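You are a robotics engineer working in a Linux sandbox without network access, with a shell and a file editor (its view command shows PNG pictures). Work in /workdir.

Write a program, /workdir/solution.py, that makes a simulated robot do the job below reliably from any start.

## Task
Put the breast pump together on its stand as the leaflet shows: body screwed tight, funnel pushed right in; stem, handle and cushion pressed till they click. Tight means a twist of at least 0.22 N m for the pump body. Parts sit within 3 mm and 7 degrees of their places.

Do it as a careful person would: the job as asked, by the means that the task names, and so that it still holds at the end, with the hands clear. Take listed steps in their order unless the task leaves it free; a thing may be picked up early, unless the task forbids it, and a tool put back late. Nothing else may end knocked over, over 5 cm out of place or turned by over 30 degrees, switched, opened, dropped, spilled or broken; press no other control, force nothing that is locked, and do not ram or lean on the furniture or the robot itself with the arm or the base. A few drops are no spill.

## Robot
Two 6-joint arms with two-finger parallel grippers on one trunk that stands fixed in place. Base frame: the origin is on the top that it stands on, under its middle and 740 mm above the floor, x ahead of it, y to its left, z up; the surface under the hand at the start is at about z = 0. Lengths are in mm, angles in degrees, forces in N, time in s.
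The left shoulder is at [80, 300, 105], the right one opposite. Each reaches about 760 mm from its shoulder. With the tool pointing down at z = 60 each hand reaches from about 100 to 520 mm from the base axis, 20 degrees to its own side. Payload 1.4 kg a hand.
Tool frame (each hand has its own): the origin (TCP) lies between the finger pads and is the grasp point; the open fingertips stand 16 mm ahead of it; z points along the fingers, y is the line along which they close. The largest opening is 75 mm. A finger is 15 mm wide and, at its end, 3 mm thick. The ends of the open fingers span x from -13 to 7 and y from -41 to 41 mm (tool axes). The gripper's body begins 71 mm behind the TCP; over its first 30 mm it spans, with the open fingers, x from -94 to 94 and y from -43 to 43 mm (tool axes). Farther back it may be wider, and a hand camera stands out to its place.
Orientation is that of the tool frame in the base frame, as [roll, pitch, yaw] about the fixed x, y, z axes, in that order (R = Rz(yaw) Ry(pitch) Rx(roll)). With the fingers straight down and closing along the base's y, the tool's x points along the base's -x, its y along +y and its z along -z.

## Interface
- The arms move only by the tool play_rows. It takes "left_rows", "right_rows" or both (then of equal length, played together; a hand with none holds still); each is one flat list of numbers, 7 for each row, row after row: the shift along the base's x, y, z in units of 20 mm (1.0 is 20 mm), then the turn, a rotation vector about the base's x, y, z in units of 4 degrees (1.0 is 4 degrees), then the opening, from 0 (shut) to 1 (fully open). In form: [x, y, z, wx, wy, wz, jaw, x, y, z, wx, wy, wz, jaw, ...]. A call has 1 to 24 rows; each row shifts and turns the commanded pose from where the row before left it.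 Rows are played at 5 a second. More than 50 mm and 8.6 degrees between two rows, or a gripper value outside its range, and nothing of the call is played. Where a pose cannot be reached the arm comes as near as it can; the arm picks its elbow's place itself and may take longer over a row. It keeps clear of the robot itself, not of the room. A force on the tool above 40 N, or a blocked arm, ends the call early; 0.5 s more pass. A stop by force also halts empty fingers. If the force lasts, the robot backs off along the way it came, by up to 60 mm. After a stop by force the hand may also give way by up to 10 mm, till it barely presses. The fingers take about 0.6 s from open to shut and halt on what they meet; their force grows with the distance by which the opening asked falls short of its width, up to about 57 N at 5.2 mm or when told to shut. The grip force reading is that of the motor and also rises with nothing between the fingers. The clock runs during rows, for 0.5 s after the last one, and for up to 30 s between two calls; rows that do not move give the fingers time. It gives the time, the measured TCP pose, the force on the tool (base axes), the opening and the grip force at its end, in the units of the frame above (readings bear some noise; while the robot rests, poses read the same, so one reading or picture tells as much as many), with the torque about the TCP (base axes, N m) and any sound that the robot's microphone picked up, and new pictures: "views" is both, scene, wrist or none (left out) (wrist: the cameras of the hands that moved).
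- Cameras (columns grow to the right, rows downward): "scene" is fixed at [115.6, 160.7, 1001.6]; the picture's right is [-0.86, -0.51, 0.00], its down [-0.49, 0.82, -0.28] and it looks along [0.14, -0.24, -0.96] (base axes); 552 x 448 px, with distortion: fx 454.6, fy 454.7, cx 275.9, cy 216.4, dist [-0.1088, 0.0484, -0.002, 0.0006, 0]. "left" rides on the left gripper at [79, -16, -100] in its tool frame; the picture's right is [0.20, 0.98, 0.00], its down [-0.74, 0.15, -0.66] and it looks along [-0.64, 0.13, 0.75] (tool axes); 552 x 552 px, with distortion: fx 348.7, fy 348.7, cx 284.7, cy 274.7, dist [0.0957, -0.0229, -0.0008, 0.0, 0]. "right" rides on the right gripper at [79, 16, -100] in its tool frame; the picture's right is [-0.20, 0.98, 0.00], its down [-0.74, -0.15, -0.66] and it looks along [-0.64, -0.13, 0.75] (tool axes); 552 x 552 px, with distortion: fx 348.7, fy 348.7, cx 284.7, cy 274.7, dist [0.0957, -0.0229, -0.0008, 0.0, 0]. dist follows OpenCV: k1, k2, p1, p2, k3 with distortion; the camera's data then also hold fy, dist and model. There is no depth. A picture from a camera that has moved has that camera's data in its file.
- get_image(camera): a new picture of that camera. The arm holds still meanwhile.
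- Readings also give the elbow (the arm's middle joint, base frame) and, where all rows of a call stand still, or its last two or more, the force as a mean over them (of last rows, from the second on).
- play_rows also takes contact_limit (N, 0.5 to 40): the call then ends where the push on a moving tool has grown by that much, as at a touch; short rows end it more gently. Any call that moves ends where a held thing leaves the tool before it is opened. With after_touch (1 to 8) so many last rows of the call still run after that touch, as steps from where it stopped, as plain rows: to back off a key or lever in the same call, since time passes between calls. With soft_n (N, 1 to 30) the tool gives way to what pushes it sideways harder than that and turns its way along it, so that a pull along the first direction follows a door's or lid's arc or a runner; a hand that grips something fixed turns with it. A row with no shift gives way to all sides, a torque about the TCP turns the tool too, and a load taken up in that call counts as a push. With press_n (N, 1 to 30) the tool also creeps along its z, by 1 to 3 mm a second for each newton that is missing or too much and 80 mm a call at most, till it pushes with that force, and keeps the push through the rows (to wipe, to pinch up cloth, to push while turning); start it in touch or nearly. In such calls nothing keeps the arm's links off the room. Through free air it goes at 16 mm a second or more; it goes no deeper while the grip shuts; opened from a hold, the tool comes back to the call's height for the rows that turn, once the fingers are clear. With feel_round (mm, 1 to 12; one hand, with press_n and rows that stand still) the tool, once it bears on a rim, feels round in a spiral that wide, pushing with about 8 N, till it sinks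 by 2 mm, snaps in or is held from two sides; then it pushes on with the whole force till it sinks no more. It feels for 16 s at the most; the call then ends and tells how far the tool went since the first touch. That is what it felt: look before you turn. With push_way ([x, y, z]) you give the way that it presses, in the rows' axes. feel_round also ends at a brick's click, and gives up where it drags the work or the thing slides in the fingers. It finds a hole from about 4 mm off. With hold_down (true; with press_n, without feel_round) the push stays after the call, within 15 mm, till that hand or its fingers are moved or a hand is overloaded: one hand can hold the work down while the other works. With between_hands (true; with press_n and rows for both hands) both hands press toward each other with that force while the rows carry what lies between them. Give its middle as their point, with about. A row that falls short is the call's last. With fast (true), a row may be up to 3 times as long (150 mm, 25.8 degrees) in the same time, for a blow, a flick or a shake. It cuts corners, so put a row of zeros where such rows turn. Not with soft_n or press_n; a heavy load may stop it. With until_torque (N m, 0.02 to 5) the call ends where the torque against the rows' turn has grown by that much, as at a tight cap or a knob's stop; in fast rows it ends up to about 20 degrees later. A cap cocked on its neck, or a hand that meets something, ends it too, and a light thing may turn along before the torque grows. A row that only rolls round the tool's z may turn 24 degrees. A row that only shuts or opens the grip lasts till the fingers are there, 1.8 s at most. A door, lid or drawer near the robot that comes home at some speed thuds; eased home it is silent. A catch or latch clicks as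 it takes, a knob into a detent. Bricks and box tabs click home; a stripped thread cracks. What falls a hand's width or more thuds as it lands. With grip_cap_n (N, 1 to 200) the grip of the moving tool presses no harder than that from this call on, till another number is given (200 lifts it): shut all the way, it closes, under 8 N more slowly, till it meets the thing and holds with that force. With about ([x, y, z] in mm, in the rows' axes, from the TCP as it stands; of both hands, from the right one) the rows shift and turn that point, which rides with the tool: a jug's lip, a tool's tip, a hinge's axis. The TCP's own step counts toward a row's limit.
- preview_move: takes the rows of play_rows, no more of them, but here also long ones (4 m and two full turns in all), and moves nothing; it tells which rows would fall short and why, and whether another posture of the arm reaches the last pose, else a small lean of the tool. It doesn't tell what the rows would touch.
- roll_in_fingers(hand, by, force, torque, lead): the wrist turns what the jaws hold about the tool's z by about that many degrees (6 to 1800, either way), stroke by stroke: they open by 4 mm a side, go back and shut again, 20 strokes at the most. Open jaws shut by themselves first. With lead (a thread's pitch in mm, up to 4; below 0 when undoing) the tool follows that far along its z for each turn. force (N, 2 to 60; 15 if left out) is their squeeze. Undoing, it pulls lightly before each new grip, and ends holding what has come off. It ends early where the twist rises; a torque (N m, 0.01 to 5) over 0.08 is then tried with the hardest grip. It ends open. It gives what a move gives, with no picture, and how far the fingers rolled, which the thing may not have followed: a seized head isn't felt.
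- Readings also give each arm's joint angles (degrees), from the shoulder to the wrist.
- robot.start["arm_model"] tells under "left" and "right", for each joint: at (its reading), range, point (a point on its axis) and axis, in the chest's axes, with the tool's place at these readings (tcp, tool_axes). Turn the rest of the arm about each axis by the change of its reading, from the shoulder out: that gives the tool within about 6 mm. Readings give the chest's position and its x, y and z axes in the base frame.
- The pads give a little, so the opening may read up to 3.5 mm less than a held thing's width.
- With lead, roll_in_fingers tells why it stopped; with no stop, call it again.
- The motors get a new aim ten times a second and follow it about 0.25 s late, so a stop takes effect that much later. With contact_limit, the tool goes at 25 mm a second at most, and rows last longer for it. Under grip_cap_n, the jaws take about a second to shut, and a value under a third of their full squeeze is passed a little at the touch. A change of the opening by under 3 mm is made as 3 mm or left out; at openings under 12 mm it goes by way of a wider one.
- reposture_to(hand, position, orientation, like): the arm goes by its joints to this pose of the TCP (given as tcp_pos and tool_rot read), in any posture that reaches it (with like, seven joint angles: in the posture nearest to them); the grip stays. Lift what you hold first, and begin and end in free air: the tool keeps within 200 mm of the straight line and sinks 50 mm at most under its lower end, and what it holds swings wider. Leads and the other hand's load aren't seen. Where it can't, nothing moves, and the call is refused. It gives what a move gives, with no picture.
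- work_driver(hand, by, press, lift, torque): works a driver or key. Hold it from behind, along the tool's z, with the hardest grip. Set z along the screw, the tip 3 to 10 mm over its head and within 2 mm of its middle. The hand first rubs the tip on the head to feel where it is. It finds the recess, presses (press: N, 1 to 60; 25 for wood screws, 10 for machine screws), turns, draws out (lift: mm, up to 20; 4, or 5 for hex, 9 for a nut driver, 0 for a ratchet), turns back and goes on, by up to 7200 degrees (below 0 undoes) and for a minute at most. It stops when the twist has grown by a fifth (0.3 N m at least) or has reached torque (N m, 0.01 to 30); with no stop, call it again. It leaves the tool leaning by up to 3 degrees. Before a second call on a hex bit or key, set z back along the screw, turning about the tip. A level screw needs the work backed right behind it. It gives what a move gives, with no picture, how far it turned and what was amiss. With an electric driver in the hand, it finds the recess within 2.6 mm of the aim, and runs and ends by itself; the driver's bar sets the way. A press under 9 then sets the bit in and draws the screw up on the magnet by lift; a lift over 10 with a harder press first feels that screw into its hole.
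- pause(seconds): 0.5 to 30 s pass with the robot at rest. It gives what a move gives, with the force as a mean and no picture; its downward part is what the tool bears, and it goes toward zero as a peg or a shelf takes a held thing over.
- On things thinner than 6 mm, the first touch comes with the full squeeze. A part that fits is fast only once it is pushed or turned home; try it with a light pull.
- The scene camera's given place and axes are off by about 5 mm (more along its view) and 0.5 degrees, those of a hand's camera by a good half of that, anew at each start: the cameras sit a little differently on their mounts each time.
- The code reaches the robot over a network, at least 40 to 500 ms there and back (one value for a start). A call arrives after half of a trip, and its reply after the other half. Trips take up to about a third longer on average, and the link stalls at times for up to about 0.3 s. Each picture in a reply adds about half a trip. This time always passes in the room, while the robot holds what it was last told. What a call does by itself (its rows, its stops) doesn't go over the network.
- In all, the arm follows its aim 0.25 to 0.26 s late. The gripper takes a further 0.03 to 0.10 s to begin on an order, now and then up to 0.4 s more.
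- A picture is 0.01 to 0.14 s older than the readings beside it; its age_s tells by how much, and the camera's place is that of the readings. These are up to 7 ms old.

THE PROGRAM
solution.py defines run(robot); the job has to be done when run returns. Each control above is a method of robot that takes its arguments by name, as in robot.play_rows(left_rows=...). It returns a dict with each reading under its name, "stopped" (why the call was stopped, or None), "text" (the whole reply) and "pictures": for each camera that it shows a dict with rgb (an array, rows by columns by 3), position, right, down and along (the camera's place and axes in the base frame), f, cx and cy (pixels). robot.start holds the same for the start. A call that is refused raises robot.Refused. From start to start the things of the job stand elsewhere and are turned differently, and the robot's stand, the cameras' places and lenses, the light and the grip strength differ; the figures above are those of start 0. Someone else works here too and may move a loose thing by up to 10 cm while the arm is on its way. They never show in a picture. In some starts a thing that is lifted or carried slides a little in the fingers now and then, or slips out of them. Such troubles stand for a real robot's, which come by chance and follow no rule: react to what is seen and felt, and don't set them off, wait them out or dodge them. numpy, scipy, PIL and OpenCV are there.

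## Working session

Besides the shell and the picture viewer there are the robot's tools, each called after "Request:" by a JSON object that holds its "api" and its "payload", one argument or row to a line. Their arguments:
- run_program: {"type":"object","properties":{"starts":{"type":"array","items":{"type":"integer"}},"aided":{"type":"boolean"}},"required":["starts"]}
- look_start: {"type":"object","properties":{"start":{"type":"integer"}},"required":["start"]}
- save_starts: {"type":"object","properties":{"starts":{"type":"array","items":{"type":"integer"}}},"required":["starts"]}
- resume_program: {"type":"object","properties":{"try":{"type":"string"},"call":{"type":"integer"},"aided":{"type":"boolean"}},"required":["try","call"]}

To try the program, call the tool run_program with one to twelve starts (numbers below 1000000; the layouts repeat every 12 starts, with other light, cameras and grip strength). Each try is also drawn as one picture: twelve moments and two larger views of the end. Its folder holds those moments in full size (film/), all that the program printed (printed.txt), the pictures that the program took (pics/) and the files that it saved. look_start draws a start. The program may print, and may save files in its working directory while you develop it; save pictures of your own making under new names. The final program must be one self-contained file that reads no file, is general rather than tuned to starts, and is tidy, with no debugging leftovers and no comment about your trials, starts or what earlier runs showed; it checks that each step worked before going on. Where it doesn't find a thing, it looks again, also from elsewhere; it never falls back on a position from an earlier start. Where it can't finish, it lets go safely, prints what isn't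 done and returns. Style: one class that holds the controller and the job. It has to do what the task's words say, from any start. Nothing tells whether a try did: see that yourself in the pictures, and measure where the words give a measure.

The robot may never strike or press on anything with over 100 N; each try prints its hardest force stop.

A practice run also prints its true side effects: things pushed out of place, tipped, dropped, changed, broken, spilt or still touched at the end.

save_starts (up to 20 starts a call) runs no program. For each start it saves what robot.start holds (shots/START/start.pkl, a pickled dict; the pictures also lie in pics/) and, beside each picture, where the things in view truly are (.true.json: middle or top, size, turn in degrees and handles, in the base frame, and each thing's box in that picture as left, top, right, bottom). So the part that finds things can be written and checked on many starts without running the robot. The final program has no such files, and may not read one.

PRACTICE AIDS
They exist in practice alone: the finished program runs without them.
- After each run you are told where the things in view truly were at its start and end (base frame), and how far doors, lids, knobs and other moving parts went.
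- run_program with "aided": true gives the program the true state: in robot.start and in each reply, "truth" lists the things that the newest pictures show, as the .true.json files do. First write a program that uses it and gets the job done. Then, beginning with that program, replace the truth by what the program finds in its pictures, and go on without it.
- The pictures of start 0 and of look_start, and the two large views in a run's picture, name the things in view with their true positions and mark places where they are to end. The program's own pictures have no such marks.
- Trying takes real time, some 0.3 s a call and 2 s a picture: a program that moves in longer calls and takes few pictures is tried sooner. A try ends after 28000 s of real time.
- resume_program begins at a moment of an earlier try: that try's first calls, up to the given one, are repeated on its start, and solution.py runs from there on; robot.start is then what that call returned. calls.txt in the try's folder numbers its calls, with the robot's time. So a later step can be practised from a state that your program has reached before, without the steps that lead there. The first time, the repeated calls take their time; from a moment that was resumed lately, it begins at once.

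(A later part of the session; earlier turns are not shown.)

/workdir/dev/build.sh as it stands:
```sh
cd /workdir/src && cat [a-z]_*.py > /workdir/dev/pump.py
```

```bash
cd /workdir; sed -i 's|self.middle(.body.)) / 300|self.middle("body")) / 100|; s|self.middle("body")|self.middle('"'body'"')|' src/g_job.py; sh dev/build.sh; cd dev; (timeout 500 python3 fake.py 1 2 3 4 5 6 & timeout 500 python3 fake.py 7 8 9 10 11; wait); for n in 1 2 3 4 5 6 7 8 9 10 11; do echo "== $n"; sed -E 's/GRASP //; s/ cost//; s/ lean / L/; s/TURN \[[^]]*\]/TURN/; s/ +/ /g; s/(\.[0-9])[0-9]+/\1/g' /tmp/fake/$n.txt | tr '\n' ';' | cut -c1-900; echo; done
```

```text
7 calls 382 pics 107 rows 1689 cpu 13 ['pump upright']
8 calls 383 pics 107 rows 1745 cpu 14 ['pump upright']
9 calls 376 pics 104 rows 1683 cpu 12 ['pump upright']
10 calls 382 pics 107 rows 1712 cpu 13 ['pump upright']
11 calls 389 pics 107 rows 1724 cpu 12 ['pump upright']
1 calls 386 pics 107 rows 1771 cpu 13 ['pump upright']
2 calls 384 pics 107 rows 1705 cpu 14 ['pump upright']
trouble: the cushion cannot be pressed
3 calls 361 pics 103 rows 1762 cpu 10 ['funnel in place']
4 calls 381 pics 107 rows 1672 cpu 13 ['pump upright']
5 calls 388 pics 107 rows 1785 cpu 14 ['pump upright']
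trouble: the cushion cannot be pressed
6 calls 353 pics 100 rows 1666 cpu 11 ['funnel in place']
== 1
bottle left 0.6 L28 ;valve left 0.7 L21 ;body left 0.8 L42 ;body right -15.9 L42 -130;body right -16.2 L42 -130;body left -11.7 L42 -120;body left -15.2 L42 -120;body right -13.5 L42 -130;body left -12.5 L56 -130;TURN [ inf inf inf inf inf inf 6.1 5.4 5.5 5.7 5.9 6.3 7. 11.3 inf] 53;body right -16.2 L49 -130.0;body right -6.0 L35 -49.8;diaphragm left 0.9 L35 ;stem right 1.2 L28 ;handle right 1.6 L28 ;funnel right 0.8 L0 ;handle left 1.4 L56 ;cushion right 0.9 L0 ;handle left 1.4 L56 ;

== 2
bottle left 0.5 L28 ;valve right 0.6 L21 ;body left 0.7 L35 ;body left -14.8 L42 -120;body left -15.1 L42 -120;body left -14.0 L42 -110;body left -15.1 L42 -120;body left -15.1 L42 -120;body left -16.0 L56 -130;TURN [ inf inf inf inf inf inf 6.4 5.6 5.7 5.9 6.2 6.9 11.1 inf inf] 51;body left -12.6 L49 -130.0;body left -2.2 L35 -23.6;diaphragm right 0.8 L28 ;stem right 1.5 L28 ;handle right 1.7 L28 ;funnel right 0.8 L0 ;handle left 1.6 L56 ;cushion right 0.9 L0 ;handle left 1.6 L56 ;

== 3
bottle right 0.4 L35 ;valve right 0.6 L14 ;body right 0.8 L49 ;body right -15.0 L35 -120;body right -15.3 L35 -120;body left -11.7 L35 -120;body right -13.2 L42 -130;body right -15.9 L35 -130;body left -12.8 L49 -130;TURN [inf inf inf 8.6 7.3 5.9 5.3 4.9 5.2 5.2 5.6 6. 6.5 7.2 8.7] 56;body left -12.7 L42 130.0;body left -3.7 L42 38.3;diaphragm right 0.9 L28 ;stem right 1.5 L28 ;handle right 1.2 L28 ;funnel right 0.9 L7 ;handle left 1.1 L56 ;cushion right 0.9 L7 ;TROUBLE the cushion cannot be pressed [('mount', 1421), ('poke', 1270)];Traceback (most recent call last):; File "/workdir/dev/pump.py", line 1461, in attempt; return step(*arguments); File "/workdir/dev/pump.py", line 1421, in mount; fast =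 self.poke(name); File "/workdir/dev/pump.py", line 1270, in poke; raise Trouble(f'the {name} cannot be pressed');pump.Trouble: the cushion cannot be pressed;;During handling of the above exce

== 4
bottle left 0.4 L28 ;valve left 0.7 L14 ;body left 0.4 L35 ;body left -14.9 L35 -120;body left -15.1 L35 -120;body left -13.9 L42 -110;body left -15.2 L35 -120;body left -15.1 L42 -120;body left -16.5 L35 -130;TURN [ inf inf inf inf inf inf 7.6 7.2 9. 14.4 inf inf inf inf inf] 62;body left -16.1 L35 -130.0;body left -3.2 L35 -30.9;diaphragm left 0.8 L28 ;stem left 1.1 L28 ;handle right 3.3 L49 ;funnel right 0.5 L7 ;handle left 2.0 L49 ;cushion right 0.7 L7 ;handle left 2.0 L49 ;

== 5
bottle right 0.6 L42 ;valve right 0.6 L21 ;body left 0.8 L42 ;body right -15.9 L49 -130;body right -16.2 L49 -130;body left -11.2 L49 -120;body left -15.0 L49 -120;body right -13.5 L42 -130;body left -11.2 L49 -120;TURN [ inf inf inf inf inf inf inf 5.6 5.6 5.7 6. 6.2 6.6 7.5 12.8] 48;body left -11.2 L49 120.0;body left -4.9 L42 42.7;diaphragm right 0.8 L28 ;stem right 1.2 L28 ;handle right 1.5 L28 ;funnel right 0.7 L0 ;handle left 1.8 L56 ;cushion right 0.8 L0 ;handle left 1.8 L56 ;

== 6
bottle left 0.4 L28 ;valve left 0.7 L14 ;body left 0.4 L35 ;body left -14.8 L35 -120;body left -15.1 L35 -120;body left -13.9 L42 -110;body left -15.1 L35 -120;body left -15.0 L42 -120;body left -15.0 L35 -120;TURN [7.3 6.7 6.2 6. 5.9 6.5 6.7 inf inf inf inf inf inf inf inf] -60;body left -6.1 L42 56.5;diaphragm left 0.9 L28 ;stem left 1.2 L28 ;handle left 0.5 L28 ;funnel left 2.0 L21 ;handle right 1.1 L63 ;cushion left 2.0 L14 ;TROUBLE the cushion cannot be pressed [('mount', 1421), ('poke', 1270)];Traceback (most recent call last):; File "/workdir/dev/pump.py", line 1461, in attempt; return step(*arguments);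 File "/workdir/dev/pump.py", line 1421, in mount; fast = self.poke(name); File "/workdir/dev/pump.py", line 1270, in poke; raise Trouble(f'the {name} cannot be pressed');pump.Trouble: the cushion cannot be pressed;;During handling of the above exception, another exception occurred:

== 7
bottle left 0.4 L28 ;valve left 0.7 L14 ;body left 0.4 L35 ;body left -14.7 L35 -120;body left -14.9 L35 -120;body left -13.8 L42 -110;body left -15.0 L35 -120;body left -14.8 L42 -120;body left -14.9 L35 -120;TURN [ inf inf inf inf 13.2 inf 8. 8.2 9.4 inf inf inf inf inf inf] 67;body left -14.4 L35 -120.0;body left -5.4 L35 -46.1;diaphragm left 0.9 L28 ;stem left 1.2 L28 ;handle right 4.0 L56 ;funnel right 0.5 L0 ;handle left 2.3 L49 ;cushion right 0.7 L7 ;handle left 2.3 L49 ;

== 8
bottle left 0.6 L28 ;valve left 0.6 L21 ;body left 0.8 L42 ;body right -14.9 L35 -120;body right -15.3 L35 -120;body left -12.5 L56 -130;body left -16.0 L56 -130;body right -12.7 L49 -130;body left -12.9 L49 -130;TURN [13.7 13.6 inf inf inf 6.6 6. 5.3 5.7 5.9 6.1 6.7 11.1 inf inf] 47;body right -13.9 L35 110.0;body right -8.2 L35 66.1;diaphragm right 0.8 L28 ;stem right 1.1 L28 ;handle right 1.5 L28 ;funnel right 0.7 L0 ;handle left 1.5 L56 ;cushion right 0.7 L0 ;handle left 1.5 L56 ;

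== 9
bottle left 0.6 L28 ;valve left 0.7 L21 ;body left 0.8 L35 ;body right -15.2 L49 -130;body right -15.3 L42 -120;body right -15.6 L49 -130;body right -15.7 L42 -130;body right -12.6 L42 -100;body right -16.7 L42 -130;TURN [ inf 13.1 inf inf inf 6.8 6.1 5.4 5.7 5.8 6. 6.5 10.9 inf inf] 54;body left -11.9 L49 -123.7;diaphragm left 0.9 L35 ;stem left 1.3 L35 ;handle right 1.7 L28 ;funnel right 0.8 L0 ;handle left 1.3 L56 ;cushion right 0.9 L0 ;handle left 1.3 L56 ;

== 10
bottle left 0.4 L28 ;valve left 0.6 L21 ;body left 0.4 L35 ;body left -16.3 L42 -130;body left -16.6 L42 -130;body left -12.6 L42 -100;body left -16.6 L42 -130;body left -16.6 L42 -130;body left -14.1 L42 -110;TURN [inf inf inf inf inf inf inf 8.3 8.9 inf inf inf inf inf inf] 55;body left -16.2 L42 -130.0;body left -4.3 L35 -41.1;diaphragm left 0.8 L28 ;stem left 1.1 L28 ;handle left 3.4 L49 ;funnel right 0.5 L7 ;handle left 3.0 L56 ;cushion right 0.7 L7 ;handle left 3.0 L56 ;

== 11
bottle left 0.4 L28 ;valve left 0.6 L21 ;body left 0.5 L35 ;body left -16.1 L49 -130;body left -16.4 L49 -130;body left -12.3 L49 -100;body left -16.4 L49 -130;body left -16.6 L42 -130;body left -14.1 L42 -110;TURN [ inf inf inf inf inf inf inf inf 8.9 10.5 inf inf inf inf inf] 65;body left -16.2 L42 -130.0;body left -3.7 L35 -35.7;diaphragm left 0.7 L28 ;stem left 1.1 L28 ;handle left 4.1 L56 ;funnel right 0.7 L7 ;handle left 2.5 L49 ;cushion right 0.8 L7 ;handle left 2.5 L49 ;
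```

```bash
cd /workdir; ls; wc -l src/*.py dev/*.py; cat src/a_geometry.py
```

```text
dev
pics
runs
shots
solution.py
src
start0
   227 src/a_geometry.py
   153 src/b_shapes.py
   107 src/c_things.py
   146 src/d_pictures.py
   368 src/e_core.py
   484 src/g_job.py
    18 dev/aims.py
    55 dev/base.py
     5 dev/crop.py
    10 dev/crop2.py
    32 dev/exp.py
    47 dev/fake.py
     5 dev/fits.py
    24 dev/gather.py
    80 dev/harness.py
    38 dev/job.py
    39 dev/k1.py
    57 dev/kin.py
    15 dev/leaf.py
     7 dev/m1.py
    29 dev/m2.py
    20 dev/m3.py
    53 dev/m4.py
    26 dev/m5.py
    24 dev/m6.py
    34 dev/m7.py
    16 dev/mont.py
    55 dev/param.py
  1485 dev/pump.py
    30 dev/refit.py
    25 dev/replay.py
    23 dev/shapefit.py
    41 dev/shapes.py
    23 dev/stiff.py
    11 dev/t1.py
   206 dev/vis.py
  4018 total
"""Puts a manual breast pump together on its stand, with two arms and three cameras.

The outlines of simple part models are fitted to the pictures. One Kalman filter turns these fits
into the places of the parts and the true places of the hands, and every move is planned from it.
Lengths are in mm, angles in degrees, poses are 4 x 4 matrices.
"""
from copy import copy, deepcopy
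from types import SimpleNamespace as Record

import cv2
import numpy as np
from numpy.linalg import norm
from scipy.spatial import ConvexHull
from scipy.spatial.distance import cdist
from scipy.spatial.transform import Rotation

# ---------------------------------------------------------------- poses

EYE = np.eye(4)
UP = np.array([0.0, 0.0, 1.0])


def turn(axis, angle):
    a = np.radians(np.asarray(angle, float))
    T = np.tile(EYE, a.shape + (1, 1))
    i, j = (axis + 1) % 3, (axis + 2) % 3
    T[..., i, i] = T[..., j, j] = np.cos(a)
    T[..., j, i], T[..., i, j] = np.sin(a), -np.sin(a)
    return T


def rx(angle):
    return turn(0, angle)


def ry(angle):
    return turn(1, angle)


def rz(angle):
    return turn(2, angle)


def shift(p):
    p = np.asarray(p, float)
    T = np.tile(EYE, p.shape[:-1] + (1, 1))
    T[..., :3, 3] = p
    return T


def rise(height):
    return shift(np.multiply.outer(height, UP))


def inv(T):
    U = shift(-np.einsum('...ji,...j->...i', T[..., :3, :3], T[..., :3, 3]))
    U[..., :3, :3] = T[..., :3, :3].swapaxes(-1, -2)
    return U


def apply(T, points):
    points = np.asarray(points, float)
    moved_points = points @ T[..., :3, :3].swapaxes(-1, -2)
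    return moved_points + (T[..., :3, 3] if points.ndim == 1 else T[..., None, :3, 3])


def unit(v):
    return v / (norm(v, axis=-1, keepdims=True) + 1e-12)


def wrap(angle):
    return (angle + 180.0) % 360.0 - 180.0


def heading(v):
    return np.degrees(np.arctan2(v[..., 1], v[..., 0]))


def angle_between(a, b):
    return np.degrees(np.arccos(np.clip((unit(a) * unit(b)).sum(-1), -1, 1)))


def to_pose(x):
    """The pose given by a rotation vector and a shift."""
    x = np.asarray(x, float)
    T = shift(x[..., 3:])
    T[..., :3, :3] = Rotation.from_rotvec(x[..., :3], degrees=True).as_matrix()
    return T


def to_vector(T):
    return np.concatenate([Rotation.from_matrix(T[..., :3, :3]).as_rotvec(degrees=True), T[..., :3, 3]], -1)


def adjoint(T):
    """Carries a small turn and shift from the frame T into the frame that T is given in."""
    R = T[:3, :3]
    return np.block([[R, np.zeros((3, 3))], [np.radians(np.cross(T[:3, 3], R.T).T), R]])


def scatter(spread, about=EYE):
    """Covariance of a turn and shift that have these deviations in the frame about."""
    A = adjoint(about) * np.asarray(spread, float)
    return A @ A.T


def between(A, B, step, angle):
    """Poses on the straight way from A, which is left out, to B."""
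    x = to_vector(inv(A) @ B)
    n = int(max(1, np.ceil(norm(x[3:]) / step), np.ceil(norm(x[:3]) / angle)))
    return A @ to_pose(np.arange(1, n + 1)[:, None] / n * x)


def spun(T, angle, axis_frame):
    """T turned about the z axis of another frame."""
    return axis_frame @ rz(angle) @ inv(axis_frame) @ T


# ---------------------------------------------------------------- arms

SIDE = {'left': 1.0, 'right': -1.0}
OTHER = {'left': 'right', 'right': 'left'}
SHOULDER = {hand: np.array([60.0, 300.0 * side, 105.0]) for hand, side in SIDE.items()}
JOINT_LOW = np.array([-100.0, -60.0, 25.0, -88.0, 2.0, -118.0])
JOINT_HIGH = np.array([100.0, 118.0, 175.0, 88.0, 178.0, 118.0])
STIFFNESS = np.radians([360.0, 360.0, 360.0, 19.0, 19.0, 19.0])  # N m per degree
FULL_GAP = 75.0


def chain(hand, q):
    """Frames of the six links and the tool."""
    s, q = SIDE[hand], np.moveaxis(q, -1, 0)
    steps = (shift(SHOULDER[hand]) @ rz(-s * q[0]), shift((20, 0, 0)) @ ry(q[1]), rise(264) @ ry(q[2] - 90),
             shift((245, 0, 60)) @ ry(q[3]), shift((74, 0, 0)) @ rz(s * (q[4] - 90)), rx(-s * q[5]),
             shift((166.3, 0, -44)) @ ry(90))
    frames = [steps[0]]
    for step in steps[1:]:
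        frames.append(frames[-1] @ step)
    return np.stack(frames, -3)


def joint_axes(hand, links):
    """The turn and shift that a degree of each joint gives, as columns."""
    s = SIDE[hand]
    axes = np.stack([sign * links[..., k, :3, axis]
                     for k, (axis, sign) in enumerate(zip((2, 1, 1, 1, 2, 0), (-s, 1, 1, 1, s, -s)))], -2)
    return np.concatenate([axes, np.radians(np.cross(links[..., :6, :3, 3], axes))], -1).swapaxes(-1, -2)


def joint_give(hand, q, force):
    """How far beyond q the soft joints have to aim for the fingertips to exert this force."""
    links = chain(hand, q)
    moment = np.cross(apply(links[..., 6, :, :], 8 * UP), force)
    load = np.concatenate([moment, np.degrees(force) + 0 * moment], -1) / 1000
    return np.einsum('...i,...ij->...j', load, joint_axes(hand, links)) / STIFFNESS


def joint_angles(hand, T):
    """Joint angles that give these tool poses; NaN where they are too far away."""
    s = SIDE[hand]
    wrist = apply(T, (-44, 0, -166.3)) - SHOULDER[hand]
    yaw = heading(wrist)
    M = rz(-yaw) @ T @ ry(-90)
    pitch = np.arctan2(-M[..., 2, 0], M[..., 0, 0])
    swing = np.degrees(np.arcsin(np.clip(M[..., 1, 0], -1, 1)))
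    N = rz(-swing) @ ry(-np.degrees(pitch)) @ M
    roll = np.degrees(np.arctan2(N[..., 2, 1], N[..., 1, 1]))
    u = norm(wrist[..., :2], axis=-1) - 20 - 74 * np.cos(pitch)
    v = wrist[..., 2] + 74 * np.sin(pitch)
    upper, fore = 264.0, np.hypot(245, 60)
    cosine = (u * u + v * v - upper ** 2 - fore ** 2) / (2 * upper * fore)
    bend = np.arccos(np.where(np.abs(cosine) < 1, cosine, np.nan))
    lift = np.degrees(np.arctan2(u, v) - np.arctan2(fore * np.sin(bend), upper + fore * np.cos(bend)))
    elbow = np.degrees(bend + np.arctan2(60, 245))
    return np.stack([-s * yaw, lift, elbow, np.degrees(pitch) - lift - elbow + 90, 90 + s * swing, -s * roll], -1)


def leeway(q):
    """Degrees that are left before the nearest joint limit."""
    return np.nan_to_num(np.minimum(q - JOINT_LOW, JOINT_HIGH - q).min(-1), nan=-99.0)


def aimed(azimuth, tilt):
    """The tool, leaning from straight down toward an azimuth, with its fingers closing level."""
    return rz(azimuth) @ ry(180 - np.asarray(tilt, float))


def camera_mount(hand):
    s = SIDE[hand]
    axes = np.array([[0.2033 * s, 0.9791, -0.0012 * s], [-0.7393, 0.1528 * s, -0.6558], [-0.6419, 0.1342 * s, 0.7549]])
    return to_pose(np.r_[Rotation.from_matrix(axes.T).as_rotvec(degrees=True), 78.5, -16.4 * s, -99.55])


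# Sections of a finger: place along the tool's z, front and back along its x, thickness.
FINGER = np.array([(-50, 6.25, -60, 21.1), (-11.3, 6.3, -30, 6.5), (6.5, 6.1, -14.5, 4.22), (15.5, 6.4, -4.1, 2.76)])


def pad_flare(z):
    return 0.042 * (16 - z) - 0.15


def finger_balls():
    balls = []
    for z in (14.2, 11, 7.5, 4, 0, -4, -8, -12, -17, -23, -30, -39, -50, -60):
        front, back, thick = (np.interp(z, FINGER[:, 0], FINGER[:, k]) for k in (1, 2, 3))
        r = thick / 2
        for x in np.linspace(front - r, back + r, int((front - back - thick) / max(1.5 * r, 3.5)) + 2):
            balls.append((x, pad_flare(z) + r, z, r))
    return np.array(balls)


FINGER_BALLS = finger_balls()
PALM_BALLS = np.array([(x, y, -82, 22) for x in (-70, -42, -14) for y in (-26, 0, 26)] + [(-44, 0, -115, 36)]
                      + [(-85, y, -70, 10.5) for y in np.linspace(-36, 36, 7)])
CAMERA_BALLS = np.array([(83, 17, -105, 19), (62, 12, -112, 12), (40, 8, -112, 12), (18, 4, -112, 12)], float)
LINK_BALLS = {1: [(0, 0, z, 45) for z in np.linspace(0, 264, 6)],
              2: [(10, 0, 35, 48)] + [(x, 0, 60, 38) for x in np.linspace(50, 245, 6)],
              3: [(37, 0, 0, 38), (74, 0, 45, 38)],
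              4: [(0, 0, 0, 38)]}


def hand_balls(hand, gap):
    """Balls (x, y, z, radius) that fill the hand, in the tool's frame; the camera's come last."""
    finger = FINGER_BALLS + (0, gap / 2, 0, 0)
    return np.r_[finger, finger * (1, -1, 1, 1), PALM_BALLS, CAMERA_BALLS * (1, -SIDE[hand], 1, 1)]
```

```bash
cd /workdir; cat src/b_shapes.py src/c_things.py
```

```text
# ---------------------------------------------------------------- shapes
# A shape is a set of edges (ends a and b, normals n1 and n2 of the faces beside them) and of solids.

FIELD_PAD, FIELD_SCALE = 70, 4


def lathe(profile, n=60):
    """The shape of a closed, anticlockwise (radius, height) profile turned about z."""
    p = np.array(profile, float)
    following = np.roll(p, -1, 0)
    face = (p[:, 0] > 0) | (following[:, 0] > 0)
    normal = unit((following - p)[:, ::-1] * (1, -1))
    before = np.roll(normal, 1, 0)
    t, half = np.arange(n) * 2 * np.pi / n, np.pi / n

    def ring(rows, a):
        return np.stack([rows[:, :1] * np.cos(a), rows[:, :1] * np.sin(a), rows[:, 1:] + 0 * a], -1).reshape(-1, 3)

    corner, wall = p[:, 0] > 0, face & (np.abs(normal[:, 0]) > 0.02)
    mask = np.zeros(((p.max(0)[::-1] + (2 * FIELD_PAD, FIELD_PAD)) * FIELD_SCALE).astype(int), np.uint8)
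    cv2.fillPoly(mask, [np.round((p + (0, FIELD_PAD)) * FIELD_SCALE).astype(np.int32)], 1)
    field = (cv2.distanceTransform(1 - mask, cv2.DIST_L2, 0) - cv2.distanceTransform(mask, cv2.DIST_L2, 0)) / FIELD_SCALE
    a = np.r_[ring(p[corner], t - half), ring(p[wall], t)]
    return Record(a=a, b=np.r_[ring(p[corner], t + half), ring(following[wall], t)],
                  n1=np.r_[ring(before[corner], t), ring(normal[wall], t - half)],
                  n2=np.r_[ring(normal[corner], t), ring(normal[wall], t + half)],
                  sharp=np.r_[np.repeat((normal * before).sum(1)[corner] < 0.85, n), np.zeros(wall.sum() * n, bool)],
                  solids=[(EYE, Record(walls=np.c_[p, following][face], field=field, low=a.min(0), high=a.max(0)))])


def hull(points):
    points = np.array(points, float)
    mesh, rows = ConvexHull(points), {}
    for f, (corners, neighbours) in enumerate(zip(mesh.simplices, mesh.neighbors)):
        for k, g in enumerate(neighbours):
            n1, n2 = mesh.equations[f, :3], mesh.equations[g, :3]
            if g > f and n1 @ n2 < 0.9999:
                i, j = sorted((corners[k - 1], corners[k - 2]))
                rows[i, j] = points[i], points[j], n1, n2
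    a, b, n1, n2 = np.array([rows[key] for key in sorted(rows)]).transpose(1, 0, 2)
    solid = Record(planes=np.unique(mesh.equations.round(6), axis=0), low=points.min(0), high=points.max(0))
    return Record(a=a, b=b, n1=n1, n2=n2, sharp=(n1 * n2).sum(1) < 0.85, solids=[(EYE, solid)])


def prism(section, half_width):
    return hull([(x, s * half_width, z) for x, z in section for s in (-1, 1)])


def box(x0, x1, half_width, z0, z1):
    return prism([(x0, z0), (x1, z0), (x1, z1), (x0, z1)], half_width)


def bar(start, end, thickness, half_width):
    start, end = np.array(start, float), np.array(end, float)
    side = unit(end - start)[::-1] * (-1, 1) * thickness / 2
    return prism([start - side, end - side, end + side, start + side], half_width)


def moved(shape, T):
    back = np.linalg.inv(T[:3, :3])
    return Record(a=apply(T, shape.a), b=apply(T, shape.b), n1=unit(shape.n1 @ back), n2=unit(shape.n2 @ back), sharp=shape.sharp,
                  solids=[(T @ frame, solid) for frame, solid in shape.solids])


EDGE_FIELDS = ('a', 'b', 'n1', 'n2', 'sharp')


def union(*shapes):
    edges = {key: np.concatenate([getattr(s, key) for s in shapes]) for key in EDGE_FIELDS}
    return Record(solids=[solid for s in shapes for solid in s.solids], **edges)


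def with_edges(shape, keep):
    return Record(solids=shape.solids, **{key: getattr(shape, key)[keep] for key in EDGE_FIELDS})


def unseen(shape):
    """A shape that takes up room but has no edges to look for."""
    return with_edges(shape, slice(0))


def jaws(gap):
    sections = [[(x, gap / 2 + pad_flare(z) + y, z) for x in (front, back) for y in (0, thick)] for z, front, back, thick in FINGER]
    finger = union(*[hull(a + b) for a, b in zip(sections, sections[1:])])
    finger.sharp[:] = False
    finger = with_edges(finger, (finger.a[:, 2] != finger.b[:, 2]) | (finger.a[:, 2] > 15))
    return union(finger, moved(finger, np.diag([1.0, -1, 1, 1])))


def skin(shape, pitch=7.0):
    """Points spread over the edges of a shape."""
    points = np.concatenate([shape.a + (shape.b - shape.a) * s for s in np.linspace(0, 1, 9)])
    return points[np.unique(np.round(points / pitch), axis=0, return_index=True)[1]]


def distance(solids, points):
    """Signed distance from each point to the nearest solid, up to FIELD_PAD."""
    best = np.full(len(points), float(FIELD_PAD))
    for frame, solid in solids:
        centre, size = apply(frame, (solid.low + solid.high) / 2), np.abs(frame[:3, :3]) @ (solid.high - solid.low) / 2
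        near = np.arange(len(points))
        for k in (1, 0, 2):
            near = near[np.abs(points[near, k] - centre[k]) < size[k] + FIELD_PAD - 1]
        p = apply(inv(frame), points[near])
        if hasattr(solid, 'planes'):
            d = (p @ solid.planes[:, :3].T + solid.planes[:, 3]).max(1)
        else:
            rows, columns = solid.field.shape
            d = solid.field[np.clip((p[:, 2] + FIELD_PAD) * FIELD_SCALE + 0.5, 0, rows - 1).astype(int),
                            np.minimum(np.hypot(p[:, 0], p[:, 1]) * FIELD_SCALE + 0.5, columns - 1).astype(int)]
        best[near] = np.minimum(best[near], d)
    return best


def hidden_by_balls(balls, eye, points):
    way = points - eye
    length, to = norm(way, axis=1), balls[:, :3] - eye
    along = np.clip(way @ to.T / length[:, None], 0, length[:, None])
    return ((to * to).sum(1) - 2 * along * (way @ to.T) / length[:, None] + along ** 2 < balls[:, 3] ** 2)


def hidden(solids, eye, points):
    """Which points lie behind a solid as seen from the eye."""
    covered = np.zeros(len(points), bool)
    if not solids:
        return covered
    bounds = np.array([np.r_[apply(frame, (s.low + s.high) / 2), norm(s.high - s.low) / 2] for frame, s in solids])
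    for (frame, solid), near in zip(solids, hidden_by_balls(bounds, eye, points).T):
        near = np.flatnonzero(near & ~covered)
        if not len(near):
            continue
        back = np.linalg.inv(frame[:3, :3])
        o, d = back @ (eye - frame[:3, 3]), (points[near] - eye) @ back.T
        with np.errstate(all='ignore'):
            if hasattr(solid, 'planes'):
                rate = d @ solid.planes[:, :3].T
                t = -(solid.planes[:, :3] @ o + solid.planes[:, 3]) / rate
                covered[near] = np.where(rate < 0, t, 0).max(1) < np.where(rate >= 0, t, 1).min(1).clip(max=1)
                continue
            r0, z0, r1, z1 = solid.walls.T
            dr, dz = r1 - r0, z1 - z0
            u, v = r0 * dz + dr * (o[2] - z0), dr * d[:, 2:]
            a = dz * dz * (d[:, :2] ** 2).sum(1)[:, None] - v * v
            b = dz * dz * (d[:, :2] @ o[:2])[:, None] - u * v
            root = np.sqrt(np.where(dz == 0, 0, b * b - a * (dz * dz * (o[:2] @ o[:2]) - u * u)))
            for t in ((-b - root) / a, (-b + root) / a):
                r, z = np.hypot(o[0] + t * d[:, :1], o[1] + t * d[:, 1:2]) - r0, o[2] + t * d[:, 2:] - z0
                s = (r * dr + z * dz) / (dr * dr + dz * dz)
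                on_wall = (s >= 0) & (s <= 1) & (np.abs(r * dz - z * dr) < 0.05 * np.hypot(dr, dz))
                covered[near] |= (on_wall & (t > 0) & (t < 1)).any(1)
    return covered


# ---------------------------------------------------------------- the things of the job

PORT = rise(39.9) @ ry(-54.8)
TRAY_FLOOR = 4.0
TIGHT = 0.33


def cup(outer, inner, height):
    return unseen(lathe([(inner, TRAY_FLOOR), (outer, TRAY_FLOOR), (outer, height), (inner, height)], 30))


def tray(*fixtures):
    rims = [moved(box(depth - 3, depth, width - 12, 0, 11), rz(angle))
            for angle, depth, width in ((0, 100, 110), (90, 110, 100), (180, 100, 110), (270, 110, 100))]
    corners = [unseen(moved(box(-7, 7, 7, 0, 11), shift((x, y, 0)))) for x in (-92, 92) for y in (-102, 102)]
    return union(unseen(box(-97, 97, 107, 0, TRAY_FLOOR)), *rims, *corners,
                 *[moved(shape, shift((x, y, 0))) for x, y, shape in fixtures])


def above(shape, height):
    """The shape without its edges up to this height, which its shadow blurs."""
    return with_edges(shape, np.maximum(shape.a[:, 2], shape.b[:, 2]) > height)


SHAPES = {
    'stand': above(lathe([(0, 0), (46, 0), (46, 2.5), (44.5, 6.2), (31.6, 11.1), (29.2, 24), (26.4, 24), (26.4, 4.2), (0, 4.2)]), 1),
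    'bottle': lathe([(0, 0), (21.5, 0), (25, 2.9), (25, 69.6), (23, 81), (15.9, 81.4), (15.9, 96), (13.4, 96), (13.4, 80), (0, 80)]),
    'valve': union(lathe([(0, 15), (9.2, 15), (12.9, 17.6), (12.9, 24.1), (16.5, 24.1), (16.5, 26.1), (8.1, 26.1),
                          (8.1, 35.8), (6.9, 37), (3.9, 37), (3.9, 26.1), (0, 26.1)]),
                   unseen(lathe([(0, 0), (4.5, 0), (8.9, 15), (0, 15)]))),
    'body': union(lathe([(0, 16), (17.2, 16), (17.2, 0), (21.6, 0), (21.6, 13.4), (13.5, 28.6), (13.5, 63.9), (24.8, 76.1),
                         (24.8, 86.1), (21.6, 86.1), (21.6, 93), (20.6, 94), (17.2, 94), (17.2, 76.5), (0, 76.5)]),
                  moved(lathe([(0, 8.5), (14.7, 8.5), (14.7, 53.2), (11.8, 53.2), (11.8, 24), (0, 24)]), PORT),
                  box(20, 29.5, 5.5, 72.6, 85)),
    'diaphragm': lathe([(0, 0), (13.5, 0), (16.9, 4), (16.9, 16.5), (20.5, 16.5), (20.5, 18.5), (6.4, 18.5), (6.4, 28.8),
                        (5.3, 30), (0, 30)]),
    'stem': lathe([(0, 12), (6.7, 12), (6.7, 0), (9.5, 0), (9.5, 15.5), (4, 18.5), (4, 27.6), (6.1, 28.8), (6.1, 31.8),
                   (5.2, 33), (0, 33)]),
    'handle': union(lathe([(21.8, 0), (24.5, 0), (24.5, 10.7), (22.3, 16.6), (19.5, 19.8), (12.4, 21.8), (9.9, 21.8), (9.9, 19),
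                           (21.8, 9)]),
                    bar((22.5, 12.1), (43.5, 5), 6.3, 9), bar((41.5, 7.9), (58.8, -22.4), 5.7, 9),
                    bar((58.8, -22.4), (65.9, -80.7), 5.7, 9)),
    'funnel': lathe([(8.2, 0), (10.7, 0), (10.7, 25.5), (13.2, 25.5), (13.2, 47.6), (29.8, 67.1), (29.8, 70), (26.8, 70),
                     (10.6, 47.5), (10.6, 27.4), (8.2, 27.4)]),
    'cushion': lathe([(8, 0), (10, 0), (27.5, 21.1), (29.5, 21.1), (29.5, 27.4), (29.2, 29), (24.5, 29), (8, 3)]),
    'grey tray': tray((2, -51, cup(16, 12, 31)), (-34, 45, cup(7.2, 0, 18))),
    'blue tray': tray((-52, 5, cup(14.3, 11.5, 18.5)), (-2, 68, cup(7.7, 0, 106)), (50, -8, cup(7.2, 0, 16))),
    'leaflet': moved(union(prism([(-95, 1), (-92, 0), (60, 260), (57, 261)], 210),
                           unseen(prism([(-90, 0), (96, 0), (60, 255)], 200))), rz(90)),
}
SKINS = {name: skin(shape) for name, shape in SHAPES.items()}


def part(on, seat, depth, lift, bands, squeeze=200, keyed=False, push=0.0, short=0.0):
    return Record(on=on, seat=seat, depth=depth, lift=lift, bands=bands, squeeze=squeeze, keyed=keyed, push=push, short=short)


# For each part, in the leaflet's order: what it goes on, its pose there, how deep it goes in, how far it is lifted at
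# first, and the round bands it may be held by (radius, lowest height for the fingers, place on the pads, best lean of
# the tool); then the squeeze that a soft part bears, the push that it may need, and how far short it is first set down.
PARTS = {
    'bottle': part('stand', rise(5), 19, 40, [(25, 45, 3, 30)], squeeze=15),
    'valve': part('bottle', rise(71.9), 24, 20, [(8.1, 27.5, 10, 15)], squeeze=10),
    'body': part('bottle', rise(84), 13, 35, [(24.8, 72, 7, 35)], push=10, short=6),
    'diaphragm': part('body', rise(77.8), 16.5, 20, [(6.4, 20, 10, 25)], squeeze=10),
    'stem': part('diaphragm', rise(18), 12, 25, [(9.5, 3, 9, 25)], push=26, short=1.5),
    'handle': part('body', rise(86.1), 12, 25, [(24.5, 1, 9, 25)], keyed=True, push=26, short=1.5),
    'funnel': part('body', PORT @ rise(27.8), 26, 20, [(29.8, 60, 8, 0)], push=26, short=1.5),
    'cushion': part('funnel', rise(51), 12, 20, [(29.5, 18, 10, 0)], squeeze=4, short=3),
}
SPINS = np.arange(0, 360, 10)
FORCES = (5, 10, 14, 18, 21, 24, 26, 28)


def grips_of(name, bands):
    """Tool poses in a part's frame, a row for each band and lean and a column for each spin, with their costs."""
    rows = []
    for radius, lowest, pad, best in bands:
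        middle = (np.interp(pad, FINGER[:, 0], FINGER[:, 1]) + np.interp(pad, FINGER[:, 0], FINGER[:, 2])) / 2
        opening = min(FULL_GAP, 2 * radius + 26)
        for lean in np.arange(-42, 85, 7):
            T = aimed(0, lean) @ shift((-middle, 0, -pad))
            T = rz(SPINS) @ rise(lowest - apply(T, [(6.4, 0, 15.5), (-4.1, 0, 15.5), (-14.5, 0, 6.5)])[:, 2].min()) @ T
            room = np.full(len(SPINS), np.inf)
            for gap, height in [(2 * radius + 2, 0), (2 * radius + 2, -2)] + [(opening, h) for h in (0, 8, 16)]:
                balls = np.r_[hand_balls('left', gap), CAMERA_BALLS]
                d = distance(SHAPES[name].solids, apply(rise(height * (height > 0 or name == 'body')) @ T, balls[:, :3]).reshape(-1, 3))
                room = np.minimum(room, (d.reshape(len(SPINS), -1) - balls[:, 3]).min(1))
            if room.max() > 0:
                rows.append((T, np.where(room > 0, ((lean - best) / 25) ** 2, np.inf), [2 * radius], [opening]))
    poses, costs, widths, openings = (np.array(column) for column in zip(*rows))
    return Record(pose=poses, cost=costs, width=widths, opening=openings)


GRIPS = {name: grips_of(name, part.bands) for name, part in PARTS.items()}


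# Half-open fingertips inside the cushion's cone, which centres them.
POKE = Record(pose=rz(SPINS[None]) @ rise(22) @ aimed(0, 0) @ shift((-1.15, 0, -15.5)),
              width=np.array([[33.0]]), opening=np.array([[33.0]]))
NUDGES = shift([(0, 0, 0), (0, 0, 0), (1.2, 0, 0), (-1.2, 0, 0), (0, 1.2, 0), (0, -1.2, 0)])
TRIES = 4


def brace(way):
    """The force on the cap that balances a newton pushed into the port this way."""
    return way * (-0.68, -0.68, 0.6)
```

```bash
cd /workdir; cat src/d_pictures.py
```

```text
# ---------------------------------------------------------------- pictures


def make_view(picture):
    image = cv2.GaussianBlur(np.asarray(picture['rgb'], np.float32), (0, 0), 0.7)
    grey = image.mean(2)
    channels = np.dstack([grey, 1.2 * (image[..., 0] - image[..., 1]), 1.2 * (image[..., 2] - grey)])
    return Record(image=image, size=np.array(grey.shape[::-1]),
                  gx=cv2.Scharr(channels, -1, 1, 0) / 32, gy=cv2.Scharr(channels, -1, 0, 1) / 32,
                  focal=np.array([picture['f'], picture.get('fy', picture['f'])]),
                  centre=np.array([picture['cx'], picture['cy']]), lens=np.array(picture.get('dist', np.zeros(5)), float))


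def project(view, points):
    x = np.clip(points[..., :2] / np.maximum(points[..., 2:], 1.0), -1.3, 1.3)
    r2 = (x * x).sum(-1, keepdims=True)
    k1, k2, p1, p2, k3 = view.lens
    x = x * (1 + r2 * (k1 + r2 * (k2 + r2 * k3))) + 2 * x[..., :1] * x[..., 1:] * (p1, p2) + (r2 + 2 * x * x) * (p2, p1)
    return x * view.focal + view.centre


def rays(view, pixels):
    K = np.r_[np.c_[np.diag(view.focal), view.centre], [UP]]
    x = cv2.undistortPoints(np.asarray(pixels, float).reshape(-1, 1, 2), K, view.lens).reshape(-1, 2)
    return np.c_[x, np.ones(len(x))]


def in_picture(view, points):
    pixels = project(view, points)
    return (pixels > 3).all(-1) & (pixels < view.size - 4).all(-1) & (points[..., 2] > 15)


def sample(image, pixels):
    flat = np.asarray(pixels, np.float32).reshape(-1, 2)
    grid = np.r_[flat, np.zeros((256 - len(flat) % 256, 2), np.float32)].reshape(-1, 256, 2)
    values = cv2.remap(image, grid, None, cv2.INTER_LINEAR)
    return values.reshape((-1,) + image.shape[2:])[:len(flat)].reshape(pixels.shape[:-1] + image.shape[2:])


def outline(view, shape, C, cover, step=2.5):
    """Points on the edges that show of a shape at the pose C in the camera's frame."""
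    eye = inv(C)[:3, 3]
    to_eye = eye - (shape.a + shape.b) / 2
    front1, front2 = (shape.n1 * to_eye).sum(1) > 0, (shape.n2 * to_eye).sum(1) > 0
    edges = np.flatnonzero((front1 != front2) | (shape.sharp & front1))
    span = project(view, apply(C, shape.b[edges])) - project(view, apply(C, shape.a[edges]))
    length = norm(span, axis=1)
    count = np.clip(np.round(length / step), 1, 60).astype(int)
    k = np.repeat(np.arange(len(edges)), count)
    e, share = edges[k], (np.arange(len(k)) - (np.cumsum(count) - count)[k] + 0.5) / count[k]
    local = shape.a[e] + (shape.b[e] - shape.a[e]) * share[:, None]
    lifted = local + 0.35 * unit(shape.n1[e] + shape.n2[e])
    points, free = apply(C, local), ~hidden(shape.solids, eye, lifted)
    pixels = project(view, points)
    tangent = unit(project(view, apply(C, local + 0.1 * unit(shape.b[e] - shape.a[e]))) - pixels)
    weight = np.minimum(length / count, 2 * step)[k] / step * np.where(front1 != front2, 1.0, 0.5)[e]
    keep = np.flatnonzero(free & in_picture(view, points))
    keep = keep[~hidden_by_balls(cover.balls, np.zeros(3), points[keep]).any(1)]
    keep = keep[~hidden(cover.solids, np.zeros(3), apply(C, lifted[keep]))]
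    return Record(local=local[keep], points=points[keep], pixels=pixels[keep], normal=tangent[keep, ::-1] * (1, -1),
                  weight=weight[keep], shown=weight[keep].sum() / max(weight[free].sum(), 1e-6))


def edge_strength(gx, gy, nx, ny):
    return np.maximum(norm(gx * nx + gy * ny, axis=-1) - 0.8 * norm(gx * ny - gy * nx, axis=-1), 0)


def nearest_edges(view, line, reach):
    """Offset along each normal to the likeliest edge in the picture, and how clear that edge is."""
    offsets = np.arange(-np.ceil(reach) - 1, np.ceil(reach) + 1.1, 0.5)
    n = line.normal[:, None]
    pixels = line.pixels[:, None] + offsets[:, None] * n
    g = edge_strength(sample(view.gx, pixels), sample(view.gy, pixels), n[..., :1], n[..., 1:])
    inner = g[:, 1:-1]
    merit = ((inner >= g[:, :-2]) & (inner > g[:, 2:])) * inner / (inner + 6) * np.exp(-(offsets[1:-1] / reach) ** 2)
    k = merit.argmax(1)
    i = np.arange(len(k))
    left, peak, right = g[i, np.maximum(k - 1, 0)], g[i, k + 1], g[i, np.minimum(k + 3, len(offsets) - 1)]
    fine = np.clip(0.5 * (left - right) / np.minimum(left - 2 * peak + right, -1e-6), -0.5, 0.5)
    return offsets[k + 1] + fine, (merit[i, k] > 0) * peak ** 2 / (peak ** 2 + 9)


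def edge_motion(view, line, C):
    """How far each outline point moves along its normal with a turn and shift of the shape."""
    rates = (project(view, line.points[:, None] + 0.1 * np.eye(3)) - line.pixels[:, None]) / 0.1
    g = (rates * line.normal[:, None]).sum(2) @ C[:3, :3]
    return np.c_[np.radians(np.cross(line.local, g)), g]


def refine(view, shape, C, expected, spread, cover, reaches=(5, 3.5, 2.5, 1.8, 1.5)):
    """Pulls a pose onto the picture's edges; expected and its covariance spread hold what they leave open."""
    firmness = np.linalg.inv(spread + 1e-4 * np.eye(6))
    for reach in reaches:
        line = outline(view, shape, C, cover)
        if len(line.weight) < 12:
            return Record(pose=C, quality=0.0, shown=0.0)
        offsets, clear = nearest_edges(view, line, reach)
        J = edge_motion(view, line, C)
        x, pull = np.zeros(6), firmness @ to_vector(inv(C) @ expected)
        for _ in range(4):
            w = 0.25 * line.weight * clear / (1 + ((offsets - J @ x) / (0.35 * reach)) ** 2) ** 2
            information = J.T @ (J * w[:, None])
            x = np.linalg.solve(information + firmness, J.T @ (w * offsets) + pull)
        C = C @ to_pose(x)
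    quality = (line.weight * clear * np.exp(-((offsets - J @ x) ** 2))).sum() / line.weight.sum()
    return Record(pose=C, information=information, quality=quality, shown=line.shown)


def edge_maps(view):
    """For eight directions, how near each pixel is to an edge across that direction."""
    if not hasattr(view, 'maps'):
        angles = np.arange(8, dtype=np.float32) * np.pi / 8
        strengths = [edge_strength(view.gx, view.gy, np.cos(a), np.sin(a)) for a in angles]
        view.maps = [np.pad(cv2.GaussianBlur(cv2.dilate(g / (g + 5), np.ones((3, 3), np.uint8)), (0, 0), 1.0),
                            300, constant_values=0.15) for g in strengths]
    return view.maps


def slide(view, shape, C, span, cover, depths=(0.94, 1.0, 1.06), keep=3):
    """Scores and poses at which the outline, shifted by up to span pixels, meets edges best."""
    line = outline(view, shape, C, cover, step=4)
    if len(line.weight) < 8:
        return []
    span, maps, found = int(min(span, 200)), edge_maps(view), []
    middle = line.points.mean(0)
    anchor = project(view, middle)
    bins = np.round(heading(line.normal) / 22.5).astype(int) % 8
    for depth in depths:
        score = np.zeros((2 * span + 1, 2 * span + 1), np.float32)
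        corners = np.round(anchor + (line.pixels - anchor) / depth).astype(int) + 300 - span
        for (x, y), k, w in zip(corners, bins, (line.weight / line.weight.sum()).astype(np.float32)):
            score += w * maps[k][y:y + 2 * span + 1, x:x + 2 * span + 1]
        ys, xs = np.nonzero(score == cv2.dilate(score, np.ones((7, 7), np.uint8)))
        found += [(score[ys[i], xs[i]], xs[i] - span, ys[i] - span, depth) for i in np.argsort(-score[ys, xs])[:keep]]
    return [(score, shift(rays(view, anchor + (dx, dy))[0] * middle[2] * depth - middle) @ C)
            for score, dx, dy, depth in sorted(found, reverse=True)[:keep]]


GOOD_FIT, SURE_FIT = 0.4, 0.48


def softened(information, noise):
    """The information that is left when this noise is added to a measurement."""
    return np.linalg.solve(np.eye(6) + information @ noise, information)
```

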